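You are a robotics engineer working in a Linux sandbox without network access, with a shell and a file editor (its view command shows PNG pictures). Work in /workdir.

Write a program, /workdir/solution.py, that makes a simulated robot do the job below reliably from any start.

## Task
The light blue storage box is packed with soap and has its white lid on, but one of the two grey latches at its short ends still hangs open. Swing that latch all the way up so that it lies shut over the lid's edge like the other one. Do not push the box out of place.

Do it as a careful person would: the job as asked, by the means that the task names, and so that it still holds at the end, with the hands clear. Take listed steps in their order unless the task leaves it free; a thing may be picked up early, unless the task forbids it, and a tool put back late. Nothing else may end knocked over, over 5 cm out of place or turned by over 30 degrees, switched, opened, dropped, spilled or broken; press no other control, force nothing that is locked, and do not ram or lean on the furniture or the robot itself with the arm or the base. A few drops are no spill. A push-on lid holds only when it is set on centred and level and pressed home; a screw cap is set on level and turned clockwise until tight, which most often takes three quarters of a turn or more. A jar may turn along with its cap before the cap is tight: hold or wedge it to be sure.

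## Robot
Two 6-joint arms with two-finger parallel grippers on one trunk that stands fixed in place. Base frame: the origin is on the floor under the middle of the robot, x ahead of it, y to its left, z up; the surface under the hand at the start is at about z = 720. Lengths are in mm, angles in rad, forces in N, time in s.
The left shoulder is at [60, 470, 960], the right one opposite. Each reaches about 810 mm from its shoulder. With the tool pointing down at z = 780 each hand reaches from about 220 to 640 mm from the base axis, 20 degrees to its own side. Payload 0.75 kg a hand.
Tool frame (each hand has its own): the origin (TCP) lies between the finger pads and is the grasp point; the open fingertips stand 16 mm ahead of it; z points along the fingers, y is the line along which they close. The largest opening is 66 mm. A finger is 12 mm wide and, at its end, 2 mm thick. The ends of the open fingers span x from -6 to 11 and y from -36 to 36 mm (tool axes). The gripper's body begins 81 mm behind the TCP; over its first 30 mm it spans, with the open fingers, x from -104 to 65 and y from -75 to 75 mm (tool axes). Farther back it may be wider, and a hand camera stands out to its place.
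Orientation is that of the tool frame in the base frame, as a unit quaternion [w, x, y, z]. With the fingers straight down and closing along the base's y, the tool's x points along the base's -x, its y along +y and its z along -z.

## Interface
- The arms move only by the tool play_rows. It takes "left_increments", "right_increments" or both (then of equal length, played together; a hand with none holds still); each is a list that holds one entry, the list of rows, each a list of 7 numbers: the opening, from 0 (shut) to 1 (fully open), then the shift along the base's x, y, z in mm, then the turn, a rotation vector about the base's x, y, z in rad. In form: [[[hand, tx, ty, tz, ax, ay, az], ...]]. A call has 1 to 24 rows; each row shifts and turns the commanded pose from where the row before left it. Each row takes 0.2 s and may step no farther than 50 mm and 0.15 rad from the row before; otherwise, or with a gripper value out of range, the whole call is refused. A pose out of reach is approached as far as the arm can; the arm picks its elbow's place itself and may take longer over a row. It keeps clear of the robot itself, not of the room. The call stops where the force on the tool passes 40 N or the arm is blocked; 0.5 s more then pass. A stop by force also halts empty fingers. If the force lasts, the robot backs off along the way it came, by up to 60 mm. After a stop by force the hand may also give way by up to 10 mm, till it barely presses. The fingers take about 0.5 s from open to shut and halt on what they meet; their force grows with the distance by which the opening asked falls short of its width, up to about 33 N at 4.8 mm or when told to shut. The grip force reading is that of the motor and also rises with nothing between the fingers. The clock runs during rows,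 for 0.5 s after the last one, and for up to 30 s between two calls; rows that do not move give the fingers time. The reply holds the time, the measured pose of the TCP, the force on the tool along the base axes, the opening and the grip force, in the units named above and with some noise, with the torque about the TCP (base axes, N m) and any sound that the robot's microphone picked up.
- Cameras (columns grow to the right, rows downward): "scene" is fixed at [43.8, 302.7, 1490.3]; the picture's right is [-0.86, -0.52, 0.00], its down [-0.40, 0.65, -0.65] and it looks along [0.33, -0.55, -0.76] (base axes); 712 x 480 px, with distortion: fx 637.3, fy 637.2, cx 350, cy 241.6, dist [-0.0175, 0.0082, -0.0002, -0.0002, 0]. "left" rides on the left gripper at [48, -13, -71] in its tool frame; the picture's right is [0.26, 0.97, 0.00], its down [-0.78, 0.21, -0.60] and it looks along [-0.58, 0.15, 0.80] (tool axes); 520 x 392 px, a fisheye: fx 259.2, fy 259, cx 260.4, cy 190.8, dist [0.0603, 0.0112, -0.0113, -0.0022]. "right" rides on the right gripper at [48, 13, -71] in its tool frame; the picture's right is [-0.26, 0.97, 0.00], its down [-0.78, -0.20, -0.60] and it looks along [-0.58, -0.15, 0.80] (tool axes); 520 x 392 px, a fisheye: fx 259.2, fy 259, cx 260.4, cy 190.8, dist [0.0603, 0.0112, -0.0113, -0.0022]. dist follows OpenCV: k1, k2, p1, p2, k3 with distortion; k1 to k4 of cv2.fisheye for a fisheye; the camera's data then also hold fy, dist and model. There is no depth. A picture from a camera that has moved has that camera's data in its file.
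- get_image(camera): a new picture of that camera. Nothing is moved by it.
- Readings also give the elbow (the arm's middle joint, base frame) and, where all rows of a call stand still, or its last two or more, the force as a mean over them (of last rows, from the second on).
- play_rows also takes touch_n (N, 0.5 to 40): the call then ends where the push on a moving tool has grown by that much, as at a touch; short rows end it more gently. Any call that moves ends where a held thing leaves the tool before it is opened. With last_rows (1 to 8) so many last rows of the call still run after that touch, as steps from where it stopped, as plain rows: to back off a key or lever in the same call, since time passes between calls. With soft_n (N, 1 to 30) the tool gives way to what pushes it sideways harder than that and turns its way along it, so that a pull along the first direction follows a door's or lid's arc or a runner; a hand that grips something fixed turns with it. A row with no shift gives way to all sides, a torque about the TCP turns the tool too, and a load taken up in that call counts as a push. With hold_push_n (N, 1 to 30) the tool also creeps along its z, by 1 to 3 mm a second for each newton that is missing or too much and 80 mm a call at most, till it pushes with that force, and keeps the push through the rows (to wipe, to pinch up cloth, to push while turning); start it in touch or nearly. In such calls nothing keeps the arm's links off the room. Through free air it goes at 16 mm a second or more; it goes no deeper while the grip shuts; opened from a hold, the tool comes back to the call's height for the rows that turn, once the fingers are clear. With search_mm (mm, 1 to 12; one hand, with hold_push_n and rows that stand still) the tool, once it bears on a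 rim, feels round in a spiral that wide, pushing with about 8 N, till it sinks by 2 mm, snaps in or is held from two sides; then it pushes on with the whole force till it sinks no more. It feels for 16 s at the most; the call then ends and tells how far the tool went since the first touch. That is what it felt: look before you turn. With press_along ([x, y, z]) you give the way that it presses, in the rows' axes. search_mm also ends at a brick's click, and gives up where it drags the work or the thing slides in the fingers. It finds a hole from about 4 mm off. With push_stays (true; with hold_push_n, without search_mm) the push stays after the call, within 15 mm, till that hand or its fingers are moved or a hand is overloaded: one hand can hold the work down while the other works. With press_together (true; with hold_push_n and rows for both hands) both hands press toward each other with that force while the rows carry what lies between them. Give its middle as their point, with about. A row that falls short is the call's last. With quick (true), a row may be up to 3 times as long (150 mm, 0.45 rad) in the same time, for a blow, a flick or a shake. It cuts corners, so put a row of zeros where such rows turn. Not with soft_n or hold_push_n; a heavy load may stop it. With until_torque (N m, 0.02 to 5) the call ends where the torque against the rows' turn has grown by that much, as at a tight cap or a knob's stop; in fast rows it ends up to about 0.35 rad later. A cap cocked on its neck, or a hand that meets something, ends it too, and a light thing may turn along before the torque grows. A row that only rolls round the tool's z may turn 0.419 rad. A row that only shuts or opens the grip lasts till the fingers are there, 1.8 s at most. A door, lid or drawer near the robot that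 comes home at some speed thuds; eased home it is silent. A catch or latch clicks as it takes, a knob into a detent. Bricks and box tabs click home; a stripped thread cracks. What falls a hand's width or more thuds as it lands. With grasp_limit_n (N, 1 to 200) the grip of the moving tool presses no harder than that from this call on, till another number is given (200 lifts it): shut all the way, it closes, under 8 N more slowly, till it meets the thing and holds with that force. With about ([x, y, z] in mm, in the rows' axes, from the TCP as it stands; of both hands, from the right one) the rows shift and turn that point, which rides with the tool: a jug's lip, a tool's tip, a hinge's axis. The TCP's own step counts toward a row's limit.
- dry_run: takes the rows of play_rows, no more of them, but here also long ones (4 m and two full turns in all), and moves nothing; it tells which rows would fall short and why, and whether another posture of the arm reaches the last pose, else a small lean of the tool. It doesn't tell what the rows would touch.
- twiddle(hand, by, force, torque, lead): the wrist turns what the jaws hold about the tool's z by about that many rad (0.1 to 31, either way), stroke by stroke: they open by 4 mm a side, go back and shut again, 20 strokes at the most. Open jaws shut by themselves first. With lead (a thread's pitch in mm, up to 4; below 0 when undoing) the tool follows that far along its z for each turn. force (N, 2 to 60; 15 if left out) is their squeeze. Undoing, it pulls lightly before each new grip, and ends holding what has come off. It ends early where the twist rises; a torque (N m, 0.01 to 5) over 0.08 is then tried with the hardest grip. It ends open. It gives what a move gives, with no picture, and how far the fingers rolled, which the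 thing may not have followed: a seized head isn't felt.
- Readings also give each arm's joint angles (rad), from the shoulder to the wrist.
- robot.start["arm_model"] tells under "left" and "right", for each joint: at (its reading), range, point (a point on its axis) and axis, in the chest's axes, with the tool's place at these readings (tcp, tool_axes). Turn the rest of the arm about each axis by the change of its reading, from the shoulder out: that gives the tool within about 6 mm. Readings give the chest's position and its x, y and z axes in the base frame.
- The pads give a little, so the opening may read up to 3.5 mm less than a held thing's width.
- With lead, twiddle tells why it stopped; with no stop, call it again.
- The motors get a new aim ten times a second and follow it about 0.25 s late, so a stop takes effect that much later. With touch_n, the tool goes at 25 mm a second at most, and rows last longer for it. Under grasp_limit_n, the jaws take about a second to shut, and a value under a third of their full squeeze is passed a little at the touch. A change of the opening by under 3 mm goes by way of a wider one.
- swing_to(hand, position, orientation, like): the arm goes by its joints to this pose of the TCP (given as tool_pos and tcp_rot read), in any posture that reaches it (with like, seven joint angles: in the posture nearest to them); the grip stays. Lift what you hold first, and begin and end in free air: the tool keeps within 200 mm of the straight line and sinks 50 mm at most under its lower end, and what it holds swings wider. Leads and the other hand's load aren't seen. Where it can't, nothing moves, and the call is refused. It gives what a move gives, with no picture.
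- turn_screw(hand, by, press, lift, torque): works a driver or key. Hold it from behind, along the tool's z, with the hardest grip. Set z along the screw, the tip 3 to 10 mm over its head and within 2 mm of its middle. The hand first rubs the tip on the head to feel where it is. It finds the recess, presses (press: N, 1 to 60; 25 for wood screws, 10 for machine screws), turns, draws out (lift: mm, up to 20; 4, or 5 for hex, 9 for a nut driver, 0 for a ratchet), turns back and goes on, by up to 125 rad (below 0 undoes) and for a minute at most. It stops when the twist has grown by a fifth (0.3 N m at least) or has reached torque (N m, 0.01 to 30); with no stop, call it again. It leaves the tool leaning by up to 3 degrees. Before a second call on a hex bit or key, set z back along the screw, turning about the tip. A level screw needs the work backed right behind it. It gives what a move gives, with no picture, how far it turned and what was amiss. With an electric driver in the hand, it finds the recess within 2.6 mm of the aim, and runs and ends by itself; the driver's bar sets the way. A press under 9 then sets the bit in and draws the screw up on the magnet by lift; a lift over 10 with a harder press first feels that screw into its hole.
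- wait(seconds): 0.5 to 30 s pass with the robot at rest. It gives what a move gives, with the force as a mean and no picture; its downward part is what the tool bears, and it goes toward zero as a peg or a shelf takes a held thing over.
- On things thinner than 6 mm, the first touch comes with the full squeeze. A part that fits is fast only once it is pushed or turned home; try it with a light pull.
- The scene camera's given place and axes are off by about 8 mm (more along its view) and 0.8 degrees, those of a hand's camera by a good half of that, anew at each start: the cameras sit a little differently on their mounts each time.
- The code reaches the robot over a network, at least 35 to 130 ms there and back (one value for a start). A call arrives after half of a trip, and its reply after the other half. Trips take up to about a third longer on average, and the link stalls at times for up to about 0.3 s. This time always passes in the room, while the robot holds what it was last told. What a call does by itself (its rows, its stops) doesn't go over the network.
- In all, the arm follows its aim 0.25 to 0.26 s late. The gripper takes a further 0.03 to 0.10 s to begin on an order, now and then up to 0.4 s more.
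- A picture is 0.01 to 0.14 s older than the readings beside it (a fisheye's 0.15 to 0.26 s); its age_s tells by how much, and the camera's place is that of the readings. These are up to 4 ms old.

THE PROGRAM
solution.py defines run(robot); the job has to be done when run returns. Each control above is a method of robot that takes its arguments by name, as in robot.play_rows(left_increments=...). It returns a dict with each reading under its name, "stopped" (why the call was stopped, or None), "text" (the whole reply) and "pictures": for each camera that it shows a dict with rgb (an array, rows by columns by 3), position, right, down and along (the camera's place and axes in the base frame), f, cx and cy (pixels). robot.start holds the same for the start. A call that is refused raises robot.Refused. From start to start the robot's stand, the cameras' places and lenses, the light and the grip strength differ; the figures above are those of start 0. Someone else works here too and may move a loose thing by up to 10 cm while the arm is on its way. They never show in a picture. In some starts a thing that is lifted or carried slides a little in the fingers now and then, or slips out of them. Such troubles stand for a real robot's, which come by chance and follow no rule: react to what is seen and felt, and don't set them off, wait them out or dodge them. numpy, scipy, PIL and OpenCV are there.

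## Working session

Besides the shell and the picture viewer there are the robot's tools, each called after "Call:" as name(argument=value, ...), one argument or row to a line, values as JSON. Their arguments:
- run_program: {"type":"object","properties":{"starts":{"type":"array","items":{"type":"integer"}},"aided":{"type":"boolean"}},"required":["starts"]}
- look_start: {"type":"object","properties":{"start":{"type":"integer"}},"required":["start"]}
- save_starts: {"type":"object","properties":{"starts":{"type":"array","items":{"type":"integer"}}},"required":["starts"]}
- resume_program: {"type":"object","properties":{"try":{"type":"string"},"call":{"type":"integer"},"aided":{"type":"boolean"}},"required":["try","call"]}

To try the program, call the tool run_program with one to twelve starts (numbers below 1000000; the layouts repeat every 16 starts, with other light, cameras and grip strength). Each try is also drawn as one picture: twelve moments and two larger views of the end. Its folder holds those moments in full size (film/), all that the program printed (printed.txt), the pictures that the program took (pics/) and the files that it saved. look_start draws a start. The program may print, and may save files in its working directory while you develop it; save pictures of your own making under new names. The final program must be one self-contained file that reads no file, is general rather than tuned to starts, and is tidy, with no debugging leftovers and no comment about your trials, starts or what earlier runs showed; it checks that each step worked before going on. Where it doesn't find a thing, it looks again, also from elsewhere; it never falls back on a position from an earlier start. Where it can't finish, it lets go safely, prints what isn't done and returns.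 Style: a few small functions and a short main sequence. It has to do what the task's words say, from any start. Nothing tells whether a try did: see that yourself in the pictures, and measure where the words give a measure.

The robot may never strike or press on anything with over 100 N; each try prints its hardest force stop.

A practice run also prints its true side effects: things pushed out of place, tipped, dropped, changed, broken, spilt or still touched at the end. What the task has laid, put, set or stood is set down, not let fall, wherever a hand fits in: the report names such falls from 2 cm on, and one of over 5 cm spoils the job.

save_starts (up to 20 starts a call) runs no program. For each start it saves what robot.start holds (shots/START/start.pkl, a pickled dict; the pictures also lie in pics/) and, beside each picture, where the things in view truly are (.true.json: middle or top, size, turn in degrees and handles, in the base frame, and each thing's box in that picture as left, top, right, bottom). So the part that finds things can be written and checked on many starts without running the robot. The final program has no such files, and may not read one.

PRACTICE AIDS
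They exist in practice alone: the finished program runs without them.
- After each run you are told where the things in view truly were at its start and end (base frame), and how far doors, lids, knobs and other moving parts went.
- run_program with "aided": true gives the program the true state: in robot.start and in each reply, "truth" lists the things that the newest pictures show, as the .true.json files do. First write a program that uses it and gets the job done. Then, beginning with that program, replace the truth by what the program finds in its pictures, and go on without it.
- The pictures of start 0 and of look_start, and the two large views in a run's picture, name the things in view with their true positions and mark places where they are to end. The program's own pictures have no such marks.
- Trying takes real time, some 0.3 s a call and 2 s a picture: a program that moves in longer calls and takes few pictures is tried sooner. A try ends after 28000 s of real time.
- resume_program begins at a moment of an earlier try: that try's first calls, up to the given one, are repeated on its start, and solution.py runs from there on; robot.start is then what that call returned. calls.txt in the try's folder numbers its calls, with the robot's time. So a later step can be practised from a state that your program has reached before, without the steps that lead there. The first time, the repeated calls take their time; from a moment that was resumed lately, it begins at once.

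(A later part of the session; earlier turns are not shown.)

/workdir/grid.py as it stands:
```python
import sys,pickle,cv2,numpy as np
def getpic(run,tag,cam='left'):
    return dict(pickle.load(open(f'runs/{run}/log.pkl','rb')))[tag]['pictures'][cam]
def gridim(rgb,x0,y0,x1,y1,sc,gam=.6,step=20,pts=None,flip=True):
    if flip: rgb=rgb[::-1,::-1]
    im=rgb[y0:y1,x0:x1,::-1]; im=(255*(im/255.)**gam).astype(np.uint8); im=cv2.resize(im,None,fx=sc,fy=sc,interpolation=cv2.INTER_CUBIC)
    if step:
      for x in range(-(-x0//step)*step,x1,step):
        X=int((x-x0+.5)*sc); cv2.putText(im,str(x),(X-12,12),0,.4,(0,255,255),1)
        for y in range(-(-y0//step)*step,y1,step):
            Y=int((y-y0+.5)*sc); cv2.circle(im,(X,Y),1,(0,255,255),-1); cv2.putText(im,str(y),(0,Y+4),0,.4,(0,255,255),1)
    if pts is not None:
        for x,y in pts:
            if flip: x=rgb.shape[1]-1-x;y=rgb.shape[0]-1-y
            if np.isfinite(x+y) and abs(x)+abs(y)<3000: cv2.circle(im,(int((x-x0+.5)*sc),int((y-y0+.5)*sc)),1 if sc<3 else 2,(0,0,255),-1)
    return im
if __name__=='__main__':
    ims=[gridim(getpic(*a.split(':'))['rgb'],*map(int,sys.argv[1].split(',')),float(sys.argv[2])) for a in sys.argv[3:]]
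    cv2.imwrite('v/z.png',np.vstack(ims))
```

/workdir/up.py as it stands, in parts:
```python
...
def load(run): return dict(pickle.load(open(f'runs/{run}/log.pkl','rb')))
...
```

View /workdir/v/z.png

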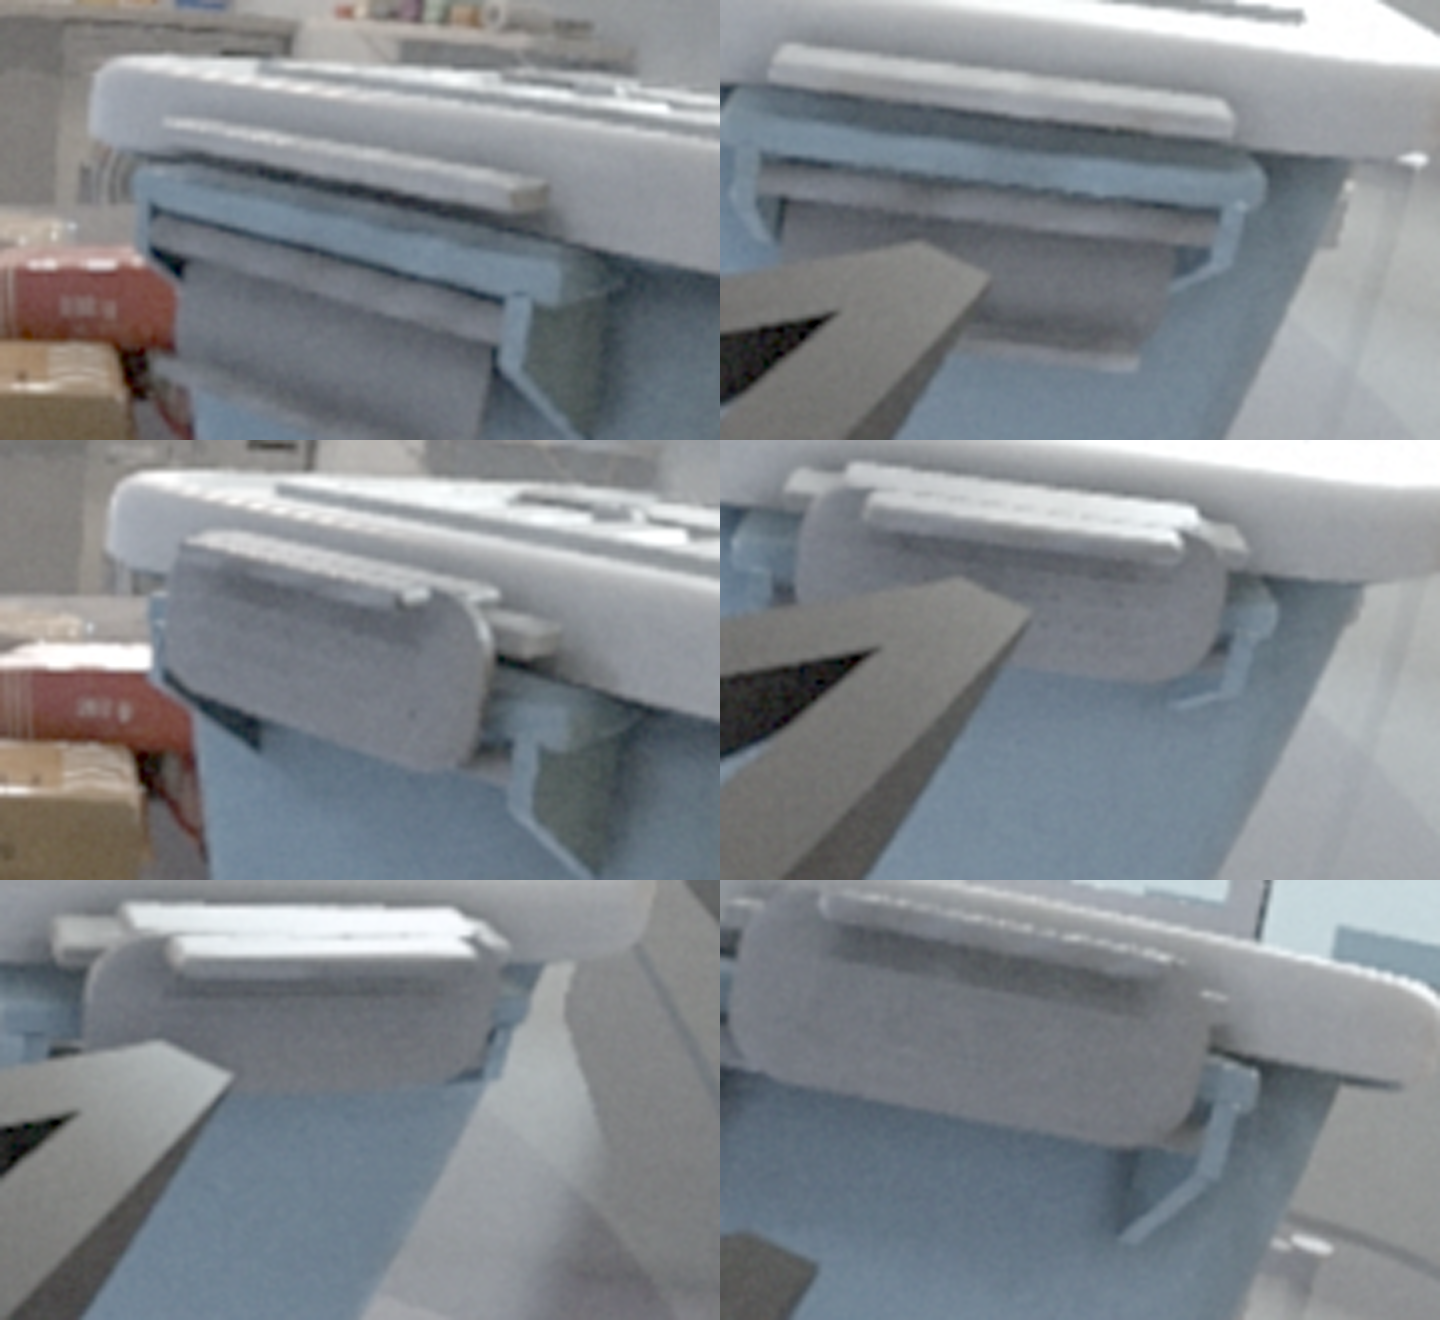

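```bash
cd /workdir && ls && ls runs && cat common.py kin.py ctl.py main.py
```

```text
ba.py
common.py
crop.py
ctl.py
fing.py
geo.py
grid.py
kin.py
main.py
pics
pl.py
runs
sheet.py
shots
solution.py
start0
tr.py
up.py
v
002_start1
003_start5
004_start5
005_start5
006_start0
006_start5
007_start0
007_start4
007_start8
007_start9
008_start5
009_start5
010_start5
011_start5
import numpy as np, pickle, cv2
from scipy.spatial.transform import Rotation as Rot
LOG=[]
def log(tag,r):
    LOG.append((tag,r)); pickle.dump(LOG,open('log.pkl','wb'))
def pose(r,h='left'):
    w,x,y,z=r[h+'_tcp_rot']; return np.array(r[h+'_tool_pos'],float),Rot.from_quat([x,y,z,w])
def thing(r,n):
    for t in r.get('truth') or []:
        if t['name']==n: return t
def tool_rot(out,pitch,roll=0):
    z=-out*np.cos(pitch)+np.array([0,0,-np.sin(pitch)])
    x=out*np.sin(pitch)+np.array([0,0,-np.cos(pitch)])
    return Rot.from_matrix(np.c_[x,np.cross(z,x),z])*Rot.from_rotvec([0,0,roll])
class Arm:
    def __init__(s,robot,h='left'):
        s.robot=robot;s.h=h;s.r=robot.start;s.p,s.R=pose(s.r,h);s.g=s.r[h+'_width']/66
    def go(s,p,R=None,g=None,step=30,rest=0,**kw):
        R=s.R if R is None else R; s.g=s.g if g is None else g
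        d=np.array(p)-s.p; a=(R*s.R.inv()).as_rotvec()
        n=int(max(1,np.ceil(np.linalg.norm(d)/step),np.ceil(np.linalg.norm(a)/0.12)))
        rows=[[float(min(1,s.g)),*map(float,d/n),*map(float,a/n)]]*n+[[float(min(1,s.g)),0,0,0,0,0,0]]*rest
        for i in range(0,len(rows),24):
            s.r=s.robot.play_rows(**{s.h+'_increments':[rows[i:i+24]]},**kw)
            if s.r['stopped']: print('STOP',s.r['stopped']);break
        s.p=np.array(p,float);s.R=R
        mp,mR=pose(s.r,s.h)
        0 and print('t',s.r['time_s'],'cmd',s.p.round(1),'err',(mp-s.p).round(1),np.degrees((mR*R.inv()).as_rotvec()).round(1),'F',s.r[s.h+'_contact_force'],'w',s.r[s.h+'_width'],list(s.r.get('pictures',{})))
        return s.r
    def swing(s,p,R):
        q=list(s.r[s.h+'_joint angles']); q[4:]=[0,-0.8,0]
        x,y,z,w=R.as_quat()
        s.r=s.robot.swing_to(hand=s.h,position=[float(v) for v in p],orientation=[float(v) for v in (w,x,y,z)],like=q)
        s.p=np.array(p,float);s.R=R
        mp,mR=pose(s.r,s.h)
        print('swing t',s.r['time_s'],'err',(mp-s.p).round(1),np.degrees((mR*R.inv()).as_rotvec()).round(1),s.r[s.h+'_joint angles'],notes(s.r))
def notes(r):
    return [x for x in r['text'].split('\n') if not x.startswith(('left_','right_','chest','time','left joints'))]
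import numpy as np
from scipy.spatial.transform import Rotation as Rot
J=[0,1,3,4,5,6]
class Kin:
    def __init__(s,start,h='left'):
        m=start['arm_model'][h]; s.at=np.array(m['at'])[J]; s.pt=np.array(m['point'])[J]; s.ax=np.array(m['axis'])[J]
        s.ax/=np.linalg.norm(s.ax,axis=1)[:,None]
        s.tcp=np.array(m['tcp']); s.R=Rot.from_matrix(np.array(m['tool_axes']).T)
        s.c=np.array(start['chest position']); s.C=Rot.from_matrix(np.array(start['chest axes']).T)
    def fk(s,q):
        p,R=s.tcp,s.R
        for i in range(5,-1,-1):
            T=Rot.from_rotvec(s.ax[i]*(q[i]-s.at[i])); p=s.pt[i]+T.apply(p-s.pt[i]); R=T*R
        return s.c+s.C.apply(p),s.C*R
    def jac(s,q):
        p,R=s.fk(q); cols=[]
        for e in np.eye(6)*1e-5:
            p2,R2=s.fk(q+e); cols.append(np.r_[p2-p,(R2*R.inv()).as_rotvec()]/1e-5)
        return np.array(cols).T
    def ik(s,p,R,q):
        for _ in range(5):
            p0,R0=s.fk(q); q=q+np.linalg.solve(s.jac(q),np.r_[p-p0,(R*R0.inv()).as_rotvec()])
        return q
class Fine:
    def __init__(s,a):
        s.a=a; s.K=Kin(a.robot.start,a.h); s.q=s.meas(); s.qc=s.K.ik(a.p,a.R,s.q)
        s.lo=s.qc-s.q; s.hi=s.lo.copy()
        w=np.array([.02,.04,-.04,.02,.03,.02])
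        for k in (-1,1.5,.3,-1.5,-.3): s.send(s.qc+k*w)
        print('lo',(s.lo*1000).round(),'hi',(s.hi*1000).round())
    def meas(s):
        return s.K.ik(*pose(s.a.r,s.a.h),np.array(s.a.r[s.a.h+'_joint angles'])[J])
    def send(s,qc,learn=True,**kw):
        s.qc=qc; r=s.a.go(*s.K.fk(qc),step=15,**kw); q=s.meas(); d=q-s.q; s.q=q
        if learn:
            s.hi=np.where(d>.002,qc-q,s.hi); s.lo=np.where(d<-.002,qc-q,s.lo)
        return r
    def step(s,p,R,learn=True,**kw):
        g=s.K.ik(p,R,s.q); d=g-s.q
        return s.send(np.where(d>.001,np.maximum(g+s.hi,s.qc+d if learn else -9),np.where(d<-.001,np.minimum(g+s.lo,s.qc+d if learn else 9),s.qc)),learn,**kw)
def run(robot):
    np.set_printoptions(suppress=True)
    y=np.radians(115); out=np.array([np.cos(y),np.sin(y),0]); up=np.array([0,0,1.]); side=np.cross(up,out)
    P=np.array([380,-27,846.]); a=Arm(robot); log('start',robot.start); print(list(robot.start))
    TIP=np.array([0,33,16.])
    def shot(tag,scene=False):
        r=robot.get_image(camera='left'); r['last']=a.r; log(tag,r); print(tag,notes(a.r),thing(r,'blue box right latch'))
    a.go(a.p+out*40)
    for i,(u,v,z,yaw,pitch) in enumerate([(45,0,-35,0,8),(45,0,-35,15,8),(45,0,-10,15,8),(45,0,20,15,8),(50,0,60,15,8),(30,-30,40,15,12),(90,0,80,15,8),(50,-30,0,30,8),(35,-50,-20,45,8),(35,-50,20,45,12),(45,-40,-50,25,3),(45,20,-30,10,8),(35,40,-20,0,8),(40,40,20,0,8)]):
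        R=tool_rot(Rot.from_rotvec([0,0,-np.radians(yaw)]).apply(out),np.radians(pitch),-np.pi/2)
        a.go(P+out*u+up*z+side*v-R.apply(TIP),R,rest=2); shot(f'v{i}')
```

```bash
cd /workdir && cat ba.py fing.py up.py geo.py tr.py
```

```text
from up import *; from common import *; from fing import toolcam
from scipy.spatial import ConvexHull
from scipy.ndimage import map_coordinates
from scipy.optimize import least_squares
import json,os
np.set_printoptions(suppress=True,linewidth=200)
S0=dict(a0=125,b0=72,r0=22,a1=140,b1=88,r1=26,fil=4,la=151,lr=32,lz0=13,lz1=25,lz2=29,lin=4,
 tu=3,tv=39,tz0=17,tz1=21,bu=3,bv=46,bz0=4,bz1=9,pr=2.7,pv=41,
 p0=4,p1=6.5,pw=38,pz0=-2,pz1=27,pc=11,h0=-6,hw=30,hz0=24,hz1=27,l1=13,lw=25,z0=23,z1=26)
def rr(a,b,r,n=5):
    t=np.linspace(0,np.pi/2,n); q=np.c_[a-r+r*np.cos(t),b-r+r*np.sin(t)]
    return np.vstack([q*s for s in((1,1),(1,-1),(-1,1),(-1,-1))])
def ring(a,b,r,z): p=rr(a,b,r); return np.c_[p[:,0]-158,p[:,1],np.full(len(p),z)]
def cub(u0,u1,v,z0,z1): return np.array([[u,w,z] for u in(u0,u1) for w in(-v,v) for z in(z0,z1)],float)
def parts(S,ang):
    s=type('s',(),S); T=Rot.from_rotvec([0,np.radians(ang),0]); pl=rr(s.pw,(s.pz1-s.pz0)/2,s.pc,4)+[0,(s.pz1+s.pz0)/2]
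    t=np.arange(8)*np.pi/4
    return [np.vstack([ring(s.a0-s.fil,s.b0-s.fil,s.r0-s.fil,-126),ring(s.a0,s.b0,s.r0,-121),ring(s.a1,s.b1,s.r1,15)]),
      cub(-22,s.bu,s.bv,s.bz0,s.bz1),
      np.vstack([ring(s.la,100,s.lr,s.lz0),ring(s.la-.5,99.5,s.lr,s.lz1),ring(s.la-s.lin,100-s.lin,s.lr-s.lin,s.lz2)]),
      cub(-9,s.tu,s.tv,s.tz0,s.tz1),
      np.array([[s.pr*np.cos(a),v,s.pr*np.sin(a)] for a in t for v in(-s.pv,s.pv)]),
      T.apply(np.vstack([np.c_[np.full(len(pl),u),pl] for u in(s.p0,s.p1)])),
      T.apply(cub(s.h0,s.p1-.5,s.hw,s.hz0,s.hz1)),T.apply(cub(s.p0+.5,s.l1,s.lw,s.z0,s.z1))]
BLUE=np.array([1,1,0,0,0,0,0,0,0,0,0])
FING=np.array([[4.9,-.5,17],[-4.9,-.5,17],[4.9,3,17],[-4.9,3,17],[-32,6,-54],[-32,28,-54],[22,6,-50],[22,28,-50]])
def cast(P,eye,D):
    T=[]
    for V in P:
        E=np.unique(ConvexHull(V).equations.round(5),axis=0); sl=D@E[:,:3].T; t=-(E[:,:3]@eye+E[:,3])/np.where(sl==0,1e-12,sl)
        a=np.where(sl<0,t,0).max(1); b=np.where(sl>=0,t,np.inf).min(1); T.append(np.where(a<b,a,np.inf))
    return np.array(T+[np.full(len(D),1e6)])
def camat(c,R,eye):
    c=dict(c); c['position']=eye; c['right'],c['down'],c['along']=R.as_matrix().T; return c
def contour(P,extra,c):
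    eye=c['position']; out=[]; off=0
    for k,V in enumerate(P):
        d=V-eye; ax=-eye/np.linalg.norm(eye); ax=d.mean(0)/np.linalg.norm(d.mean(0)); e1=np.cross(ax,[0,0,1]); e1/=np.linalg.norm(e1); e2=np.cross(ax,e1)
        h=ConvexHull(np.c_[d@e1,d@e2]/(d@ax)[:,None]).vertices
        for i,j in zip(h,np.roll(h,-1)):
            n=max(1,int(round(np.linalg.norm(V[i]-V[j])/(4 if k in(0,2) else 2.5)))); N=np.cross(d[j],d[i]); N/=np.linalg.norm(N)
            for t in (np.arange(n)+.5)/n: out.append([k,off+i,off+j,t,*N])
        off+=len(V)
    o=np.array(out); k,i,j=o[:,:3].T.astype(int); t=o[:,3:4]; N=o[:,4:]; V=np.vstack(P); X=V[i]*(1-t)+V[j]*t
    Ti=cast(P+extra,eye,X-.3*N-eye); ins=Ti.argmin(0); outs=cast(P+extra,eye,X+1*N-eye).argmin(0)
    p=project(c,X); n=project(c,X+.1*N)-p; tg=project(c,X+.01*(V[j]-V[i]))-p; m=np.c_[-tg[:,1],tg[:,0]]; m*=np.sign((m*n).sum(1))[:,None]; m/=np.linalg.norm(m,axis=1)[:,None]
    ok=(ins==k)&(p>4).all(1)&(p<[515,387]).all(1)&~((outs>=len(P))&(outs<len(P)+len(extra)))&~((BLUE[k]==1)&(BLUE[outs]==1))
    return dict(k=k[ok],i=i[ok],j=j[ok],t=t[ok],p=p[ok],n=m[ok],s=(BLUE[outs]-BLUE[k])[ok],X=X[ok])
def chans(rgb):
    l=np.log(cv2.GaussianBlur(rgb.astype(np.float32),(0,0),.8)+6); b=np.clip(l[...,1]-l[...,0]-np.median(l[...,1]-l[...,0]),0,.5)
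    return cv2.GaussianBlur(b,(0,0),1),l.mean(2)
def match(C,ch,R):
    s=np.arange(-R,R+.01,.25); q=C['p'][:,None]+C['n'][:,None]*s[None,:,None]
    g=[map_coordinates(im,(q+C['n'][:,None])[...,::-1].transpose(2,0,1),order=1,mode='nearest')-map_coordinates(im,(q-C['n'][:,None])[...,::-1].transpose(2,0,1),order=1,mode='nearest') for im in ch]
    r=np.where(C['s'][:,None]!=0,g[0]*C['s'][:,None]/.12,abs(g[1])/.2*(R<=4))*np.exp(-.5*(s/R)**2)
    a=r.argmax(1); w=np.clip(r.max(1),0,1)*((a>0)&(a<len(s)-1))
    C['q']=C['p']+C['n']*s[a][:,None]; C['w']=w; C['d']=s[a]
def moved(R,eye,x): return Rot.from_rotvec(x[3:]/150)*R,eye+x[:3]
def resid(C,V,c): return ((project(c,V[C['i']]*(1-C['t'])+V[C['j']]*C['t'])-C['q'])*C['n']).sum(1)*C['w']
class Shot:
    def __init__(s,run,tag,mount):
        r=load(run)[tag]; s.name=run+tag; s.c=r['pictures']['left']; l=thing(r,'blue box right latch'); s.ang=l['now']
        B=Rot.from_euler('z',115,degrees=True); p,R=pose(r['last']); Rc=Rot.from_matrix(np.array([s.c[k] for k in('right','down','along')]).T)
        e=s.c['position']+R.apply(mount); s.R=B.inv()*Rc; s.eye=B.inv().apply(e-l['pivot']); s.ch=chans(s.c['rgb']); w=r['last']['left_width']/2
        s.fing=[Rc.inv().apply(p+R.apply((FING+[0,w,0])*[1,k,1])-e) for k in(1,-1)]; s.R0,s.eye0=s.R,s.eye
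        s.tipc=Rc.inv().apply(p+R.apply([0,33,16])-e)
    def cam(s): return camat(s.c,s.R,s.eye)
    def cont(s,S): return contour(parts(S,s.ang),[s.R.apply(f)+s.eye for f in s.fing],s.cam())
    def fit(s,S,Rs=(40,30,20,12,8,6,4,3)):
        V=np.vstack(parts(S,s.ang))
        for R in Rs:
            C=s.cont(S); match(C,s.ch,R)
            x=least_squares(lambda x:np.r_[resid(C,V,camat(s.c,*moved(s.R,s.eye,x))),x*R/20],np.zeros(6),loss='cauchy',f_scale=R/4).x
            s.R,s.eye=moved(s.R,s.eye,x)
    def draw(s,S,sc=2,box=None):
        C=s.cont(S); x,y=to_up(project(s.cam(),[0,0,0])).astype(int); a,b,c_,d=box or (130,70,130,130)
        x=max(x,a)
        return gridim(upr(s.c['rgb']),x-a,y-b,x+c_,y+d,sc,.5,0,to_up(C['p']),flip=False)
if __name__=='__main__':
    m=[1.7,.6,-13.2]; S=dict(S0)
    shots=[Shot(f'{r}_start5',f'v{i}',m) for r in('008','009','010','011') for i in range(14)]+[Shot('005_start5',t,m) for t in('a','b','c','end')]+[Shot('002_start1',t,[0,0,2]) for t in 'abcdg']
    keys=[k for k in S if k not in('lz0',)]
    for s in shots: s.fit(S)
    for it,R in enumerate([6,6,4,4,3,3,2.5,2.5]):
        H=np.eye(len(keys))*2; g=np.zeros(len(keys)); tot=[]
        for s in shots:
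            s.fit(S,(R,)); C=s.cont(S); match(C,s.ch,R); V=np.vstack(parts(S,s.ang)); r=resid(C,V,s.cam()); w=1/np.sqrt(1+(r/(R/3))**2)
            A=np.array([(resid(C,np.vstack(parts({**S,k:S[k]+.01},s.ang)),s.cam())-r)/.01 for k in keys]).T*w[:,None]
            Bp=np.array([(resid(C,V,camat(s.c,*moved(s.R,s.eye,e*.01)))-r)/.01 for e in np.eye(6)]).T*w[:,None]
            A-=Bp@np.linalg.lstsq(Bp,A,rcond=None)[0]; H+=A.T@A; g+=A.T@(r*w); tot+=list(r)
        for k,d in zip(keys,np.linalg.solve(H,-g)): S[k]+=d
        print(R,np.std(tot),{k:round(float(v),1) for k,v in S.items()},flush=True)
    json.dump(S,open('shape.json','w'))
    for s in shots[:14]+shots[-9:]: print(s.name,(s.R.apply(s.tipc)+s.eye-s.R0.apply(s.tipc)-s.eye0).round(1),np.degrees((s.R*s.R0.inv()).as_rotvec()).round(1))
    tile([shots[i].draw(S) for i in(1,6,12,14+1,14+8,28+7,42+12,42+7,-1,-2,-5,-7)],3)
from grid import *; from geo import *; from common import *
from scipy.optimize import least_squares
np.set_printoptions(suppress=True,linewidth=200)
L=dict(pickle.load(open('runs/005_start5/log.pkl','rb')))
def toolcam(d,h='left'):
    c=dict(d['pictures'][h]); p,R=pose(d,h)
    c['position']=R.inv().apply(c['position']-p)
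    for k in('right','down','along'): c[k]=R.inv().apply(c[k])
    return c
if __name__=='__main__':
  c=toolcam(L['start']); print(L['c']['last']['left_width'],L['s12']['last']['left_width'])
  obs=[(66,1,dict(A=(467,584),B=(484,548),C=(441,489),D=(388,105),H1=(206,162),H2=(284,110),H3=(349,71),K=(278,405),E=(428,105),M=(163,237),N=(66,232),O=(160,388),Q=(142,320),S=(42,305))),
  (66,-1,dict(A=(848,671),B=(853,625),C=(896,587),D=(1070,191),H1=(1201,292),H2=(1148,213),H3=(1108,157),K=(1058,557),M=(1212,387))),
  (23,1,dict(A=(582,1339),B=(599,1298),C=(571,1246),D=(543,828),H1=(390,880),H2=(461,827),H3=(514,789),K=(440,1157),E=(573,830),M=(349,960),N=(187,955))),
  (23,-1,dict(A=(721,1372),D=(882,872),H1=(924,937),H2=(911,872),H3=(902,826),K=(818,1236),M=(917,1042),N=(1186,1100)))]
  names=['A','B','C','D','H1','H2','H3','K','E','M','N']
  def res(x):
    P=dict(zip(names,x[6:].reshape(-1,3))); r=[]
    cc=dict(c); cc['position']=c['position']+x[:3]
    for k in('right','down','along'): cc[k]=Rot.from_rotvec(x[3:6]).apply(c[k])
    for w,s,d in obs:
        for n,(u,v) in d.items():
            if n not in P: continue
            px=np.array([519,391])-(np.array([u,v%725])/2.5-.5)
            r+=list(project(cc,(P[n]+[0,w/2,0])*[1,s,1])-px)
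    return np.r_[r,x[3:6]/.007,10*(P['A'][0]+P['B'][0]),10*(P['A'][2]-16)]
  s=least_squares(res,np.zeros(6+3*len(names)))
  print(s.x[:3].round(1),np.degrees(s.x[3:6]).round(2),np.abs(s.fun).max(),s.fun.std())
  for n,p in zip(names,s.x[6:].reshape(-1,3)): print(n,p.round(1))
from grid import *; from geo import *
import functools
@functools.lru_cache(None)
def load(run): return dict(pickle.load(open(f'runs/{run}/log.pkl','rb')))
def upr(rgb): return np.rot90(rgb[::-1,::-1])
def to_up(p): p=np.asarray(p); return np.stack([391-p[...,1],p[...,0]],-1)
def from_up(p): p=np.asarray(p); return np.stack([p[...,1],391-p[...,0]],-1)
def tile(ims,cols,name='v/z.png'):
    H=max(i.shape[0] for i in ims);W=max(i.shape[1] for i in ims)
    ims=[cv2.copyMakeBorder(i,0,H-i.shape[0],0,W-i.shape[1],0) for i in ims]
    while len(ims)%cols: ims.append(0*ims[0])
    cv2.imwrite(name,np.vstack([np.hstack(ims[i:i+cols]) for i in range(0,len(ims),cols)]))
import numpy as np,cv2
def project(cam,P):
    P=np.asarray(P,float)
    R=np.array([cam['right'],cam['down'],cam['along']])
    q=(P-np.array(cam['position']))@R.T
    d=np.array(cam['dist'])
    if cam['model']=='fisheye':
        r=np.hypot(q[...,0],q[...,1]); th=np.arctan2(r,q[...,2])
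        td=th*(1+d[0]*th**2+d[1]*th**4+d[2]*th**6+d[3]*th**8)
        x=q[...,0]/r*td;y=q[...,1]/r*td
    else:
        x=q[...,0]/q[...,2];y=q[...,1]/q[...,2];r2=x*x+y*y
        k=1+d[0]*r2+d[1]*r2**2+d[4]*r2**3
        x,y=x*k+2*d[2]*x*y+d[3]*(r2+2*x*x),y*k+d[2]*(r2+2*y*y)+2*d[3]*x*y
    return np.stack([x*cam['f']+cam['cx'],y*cam['fy']+cam['cy']],-1)
import json,pickle,glob,numpy as np
def truth(s):
    T={};others=[]
    for c in ['scene','left','right']:
        for t in json.load(open(f'shots/{s}/pics/000_{c}.true.json'))['things']:
            if 'soap' in t['name'] or 'bag' in t['name']:
                if not any(o['centre']==t['centre'] for o in others): others.append(t)
            else: T[t['name']]=t
    return T,others
def start(s): return pickle.load(open(f'shots/{s}/start.pkl','rb'))
```

```bash
cd /workdir && cat grid.py && python3 - <<'E'
from up import *
for r in ['007_start0','007_start4','007_start8','007_start9','006_start0']:
    L=load(r); print(r,list(L))
E
sed -i "s/\[Shot('002_start1',t,\[0,0,2\]) for t in 'abcdg'\]/[Shot('006_start5',t,m) for t in 'abcde']/" ba.py && nproc && time python3 ba.py
```

```text
import sys,pickle,cv2,numpy as np
def getpic(run,tag,cam='left'):
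    return dict(pickle.load(open(f'runs/{run}/log.pkl','rb')))[tag]['pictures'][cam]
def gridim(rgb,x0,y0,x1,y1,sc,gam=.6,step=20,pts=None,flip=True):
    if flip: rgb=rgb[::-1,::-1]
    im=rgb[y0:y1,x0:x1,::-1]; im=(255*(im/255.)**gam).astype(np.uint8); im=cv2.resize(im,None,fx=sc,fy=sc,interpolation=cv2.INTER_CUBIC)
    if step:
      for x in range(-(-x0//step)*step,x1,step):
        X=int((x-x0+.5)*sc); cv2.putText(im,str(x),(X-12,12),0,.4,(0,255,255),1)
        for y in range(-(-y0//step)*step,y1,step):
            Y=int((y-y0+.5)*sc); cv2.circle(im,(X,Y),1,(0,255,255),-1); cv2.putText(im,str(y),(0,Y+4),0,.4,(0,255,255),1)
    if pts is not None:
        for x,y in pts:
            if flip: x=rgb.shape[1]-1-x;y=rgb.shape[0]-1-y
            if np.isfinite(x+y) and abs(x)+abs(y)<3000: cv2.circle(im,(int((x-x0+.5)*sc),int((y-y0+.5)*sc)),1 if sc<3 else 2,(0,0,255),-1)
    return im
if __name__=='__main__':
    ims=[gridim(getpic(*a.split(':'))['rgb'],*map(int,sys.argv[1].split(',')),float(sys.argv[2])) for a in sys.argv[3:]]
    cv2.imwrite('v/z.png',np.vstack(ims))
007_start0 ['start', 'top', 'tops', '0', '0s', 'a', 'b', 'c', 'd', 'e', 'f', 'g', 'w0', 'w5', 'w10', 'w15', 'w20', 'w25', 'w30', 'w35', 'w40', 'w45', 'w50', 'w55', 'w60', 'w65']
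007_start4 ['start', 'top', 'tops', '0', '0s', 'a', 'b', 'c', 'd', 'e', 'f', 'g', 'w0', 'w5', 'w10', 'w15', 'w20', 'w25', 'w30', 'w35', 'w40', 'w45', 'w50', 'w55', 'w60', 'w65']
007_start8 ['start', 'top', 'tops', '0', '0s', 'a', 'b', 'c', 'd', 'e', 'f', 'g', 'w0', 'w5', 'w10', 'w15', 'w20', 'w25', 'w30', 'w35', 'w40', 'w45', 'w50', 'w55', 'w60', 'w65']
007_start9 ['start', 'top', 'tops', '0', '0s', 'a', 'b', 'c', 'd', 'e', 'f', 'g', 'w0', 'w5', 'w10', 'w15', 'w20', 'w25', 'w30', 'w35', 'w40', 'w45', 'w50', 'w55', 'w60', 'w65']
006_start0 ['start', '0', '0s', 'a', 'b', 'c', 'd', 'e', 'es', 's0', 's1', 's2', 's3', 's4', 's5', 's6', 's7', 's8', 's9', 's10', 's11', 's12', 's13', 's14', 's15', 's16', 's17', 's18', 'end', 'ends']
2
6 0.49471527869647003 {'a0': 123.5, 'b0': 69.5, 'r0': 22.4, 'a1': 136.3, 'b1': 86.6, 'r1': 29.2, 'fil': 3.2, 'la': 150.0, 'lr': 33.5, 'lz0': 13.0, 'lz1': 25.0, 'lz2': 29.0, 'lin': 4.0, 'tu': 3.1, 'tv': 38.8, 'tz0': 17.6, 'tz1': 21.0, 'bu': 2.6, 'bv': 45.5, 'bz0': 4.0, 'bz1': 10.6, 'pr': 3.2, 'pv': 39.4, 'p0': 3.8, 'p1': 7.2, 'pw': 36.3, 'pz0': -2.4, 'pz1': 26.5, 'pc': 10.5, 'h0': -5.8, 'hw': 30.0, 'hz0': 23.2, 'hz1': 26.0, 'l1': 14.2, 'lw': 24.8, 'z0': 22.6, 'z1': 26.1}
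6 0.3282471264781333 {'a0': 121.5, 'b0': 68.8, 'r0': 22.2, 'a1': 134.9, 'b1': 86.2, 'r1': 30.8, 'fil': 3.1, 'la': 150.1, 'lr': 34.7, 'lz0': 13.0, 'lz1': 25.0, 'lz2': 29.0, 'lin': 4.0, 'tu': 3.2, 'tv': 39.2, 'tz0': 17.4, 'tz1': 21.1, 'bu': 2.6, 'bv': 44.9, 'bz0': 4.0, 'bz1': 11.2, 'pr': 3.3, 'pv': 38.7, 'p0': 3.8, 'p1': 7.4, 'pw': 35.5, 'pz0': -2.3, 'pz1': 26.3, 'pc': 10.2, 'h0': -5.6, 'hw': 29.8, 'hz0': 22.5, 'hz1': 25.6, 'l1': 14.5, 'lw': 24.5, 'z0': 22.1, 'z1': 26.1}
4 0.984010899050735 {'a0': 119.6, 'b0': 67.9, 'r0': 22.2, 'a1': 135.1, 'b1': 85.7, 'r1': 31.8, 'fil': 3.3, 'la': 150.6, 'lr': 38.2, 'lz0': 13.0, 'lz1': 26.6, 'lz2': 29.2, 'lin': 2.9, 'tu': 3.3, 'tv': 38.5, 'tz0': 17.1, 'tz1': 21.2, 'bu': 2.3, 'bv': 44.6, 'bz0': 3.7, 'bz1': 11.6, 'pr': 3.2, 'pv': 38.3, 'p0': 4.1, 'p1': 7.4, 'pw': 35.1, 'pz0': -2.4, 'pz1': 26.0, 'pc': 10.2, 'h0': -5.4, 'hw': 29.5, 'hz0': 22.7, 'hz1': 25.4, 'l1': 14.4, 'lw': 24.2, 'z0': 22.5, 'z1': 25.5}
4 0.7613582812742815 {'a0': 118.5, 'b0': 67.8, 'r0': 22.4, 'a1': 135.3, 'b1': 85.2, 'r1': 32.3, 'fil': 3.2, 'la': 150.9, 'lr': 40.1, 'lz0': 13.0, 'lz1': 26.9, 'lz2': 29.4, 'lin': 3.1, 'tu': 3.2, 'tv': 38.1, 'tz0': 17.0, 'tz1': 21.2, 'bu': 2.1, 'bv': 44.4, 'bz0': 3.6, 'bz1': 12.0, 'pr': 3.1, 'pv': 38.1, 'p0': 4.2, 'p1': 7.3, 'pw': 34.8, 'pz0': -2.4, 'pz1': 25.8, 'pc': 10.2, 'h0': -5.3, 'hw': 29.4, 'hz0': 22.7, 'hz1': 25.1, 'l1': 14.3, 'lw': 24.0, 'z0': 22.4, 'z1': 25.3}
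3 0.5593046650075122 {'a0': 118.0, 'b0': 67.9, 'r0': 22.6, 'a1': 135.5, 'b1': 84.9, 'r1': 32.5, 'fil': 3.1, 'la': 151.0, 'lr': 40.8, 'lz0': 13.0, 'lz1': 26.9, 'lz2': 29.6, 'lin': 3.4, 'tu': 3.2, 'tv': 38.0, 'tz0': 16.9, 'tz1': 21.2, 'bu': 1.9, 'bv': 44.5, 'bz0': 3.5, 'bz1': 12.2, 'pr': 3.1, 'pv': 38.0, 'p0': 4.3, 'p1': 7.3, 'pw': 34.7, 'pz0': -2.5, 'pz1': 25.7, 'pc': 10.2, 'h0': -5.2, 'hw': 29.3, 'hz0': 22.6, 'hz1': 25.1, 'l1': 14.4, 'lw': 23.9, 'z0': 22.3, 'z1': 25.1}
3 0.5187426401487482 {'a0': 117.6, 'b0': 67.9, 'r0': 22.6, 'a1': 135.7, 'b1': 84.8, 'r1': 32.5, 'fil': 2.9, 'la': 151.1, 'lr': 41.1, 'lz0': 13.0, 'lz1': 26.9, 'lz2': 29.7, 'lin': 3.7, 'tu': 3.1, 'tv': 37.9, 'tz0': 16.9, 'tz1': 21.3, 'bu': 1.7, 'bv': 44.6, 'bz0': 3.5, 'bz1': 12.4, 'pr': 3.1, 'pv': 38.0, 'p0': 4.4, 'p1': 7.4, 'pw': 34.7, 'pz0': -2.5, 'pz1': 25.7, 'pc': 10.2, 'h0': -5.0, 'hw': 29.3, 'hz0': 22.6, 'hz1': 25.1, 'l1': 14.4, 'lw': 23.9, 'z0': 22.3, 'z1': 25.0}
2.5 0.4296435909943591 {'a0': 117.4, 'b0': 67.9, 'r0': 22.5, 'a1': 135.8, 'b1': 84.7, 'r1': 32.6, 'fil': 2.8, 'la': 151.2, 'lr': 41.3, 'lz0': 13.0, 'lz1': 26.8, 'lz2': 29.8, 'lin': 3.9, 'tu': 3.1, 'tv': 37.9, 'tz0': 16.9, 'tz1': 21.3, 'bu': 1.6, 'bv': 44.8, 'bz0': 3.4, 'bz1': 12.5, 'pr': 3.1, 'pv': 37.9, 'p0': 4.4, 'p1': 7.4, 'pw': 34.7, 'pz0': -2.5, 'pz1': 25.6, 'pc': 10.2, 'h0': -5.0, 'hw': 29.3, 'hz0': 22.6, 'hz1': 25.1, 'l1': 14.4, 'lw': 23.9, 'z0': 22.2, 'z1': 25.0}
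2.5 0.42746540882516754 {'a0': 117.3, 'b0': 67.9, 'r0': 22.4, 'a1': 135.9, 'b1': 84.7, 'r1': 32.7, 'fil': 2.7, 'la': 151.2, 'lr': 41.4, 'lz0': 13.0, 'lz1': 26.8, 'lz2': 29.9, 'lin': 4.1, 'tu': 3.1, 'tv': 37.9, 'tz0': 16.9, 'tz1': 21.3, 'bu': 1.5, 'bv': 45.0, 'bz0': 3.4, 'bz1': 12.5, 'pr': 3.1, 'pv': 37.9, 'p0': 4.4, 'p1': 7.3, 'pw': 34.7, 'pz0': -2.5, 'pz1': 25.6, 'pc': 10.2, 'h0': -4.9, 'hw': 29.3, 'hz0': 22.6, 'hz1': 25.1, 'l1': 14.4, 'lw': 23.9, 'z0': 22.2, 'z1': 25.0}
008_start5v0 [-1.1 23.   6.5] [-2.4  1.4 -2.5]
008_start5v1 [ 1.8 23.5  5.3] [-1.9  1.5 -3. ]
008_start5v2 [ 2.4 23.1  5.2] [-2.   1.5 -3. ]
008_start5v3 [ 2.3 23.6  4.8] [-2.3  1.4 -2.9]
008_start5v4 [ 2.2 23.8  4.5] [-2.4  1.2 -2.9]
008_start5v5 [ 2.1 24.4  3.5] [-2.4  1.  -3.1]
008_start5v6 [ 2.  23.5  4.3] [-2.3  1.1 -2.9]
008_start5v7 [ 6.9 23.5  2.8] [-1.9  1.2 -3.1]
008_start5v8 [10.1 22.3  0.3] [-1.7  0.8 -3. ]
008_start5v9 [10.2 21.4 -0.1] [-1.8  0.8 -3.4]
008_start5v10 [ 5.8 23.8  3.5] [-1.7  1.8 -3. ]
008_start5v11 [ 0.8 23.5  5.7] [-2.2  1.5 -2.9]
008_start5v12 [-1.8 22.3  7.1] [-2.3  1.4 -2.3]
008_start5v13 [-1.5 21.2  6.8] [-2.6  1.4 -2.4]
005_start5a [ 0.2 18.   1.9] [-2.1  2.2 -3.3]
005_start5b [-2.6 20.4  2.9] [-1.6  2.9 -1.2]
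005_start5c [-0.2 18.   1.6] [-2.4  2.7 -3.1]
005_start5end [-1.3 19.   5.7] [-1.8  1.5 -2.6]
006_start5a [-1.4 22.4  6.6] [-2.6  1.2 -2.5]
006_start5b [-1.2 22.4  7.1] [-2.5  1.3 -2.6]
006_start5c [-1.7 22.9  6.3] [-2.2  1.4 -2.4]
006_start5d [-1.6 22.7  6.1] [-2.4  1.3 -2.2]
006_start5e [-0.2 23.1  6.1] [-2.4  1.3 -2.6]
real	0m59.795s
user	1m34.838s
sys	0m0.386s
```

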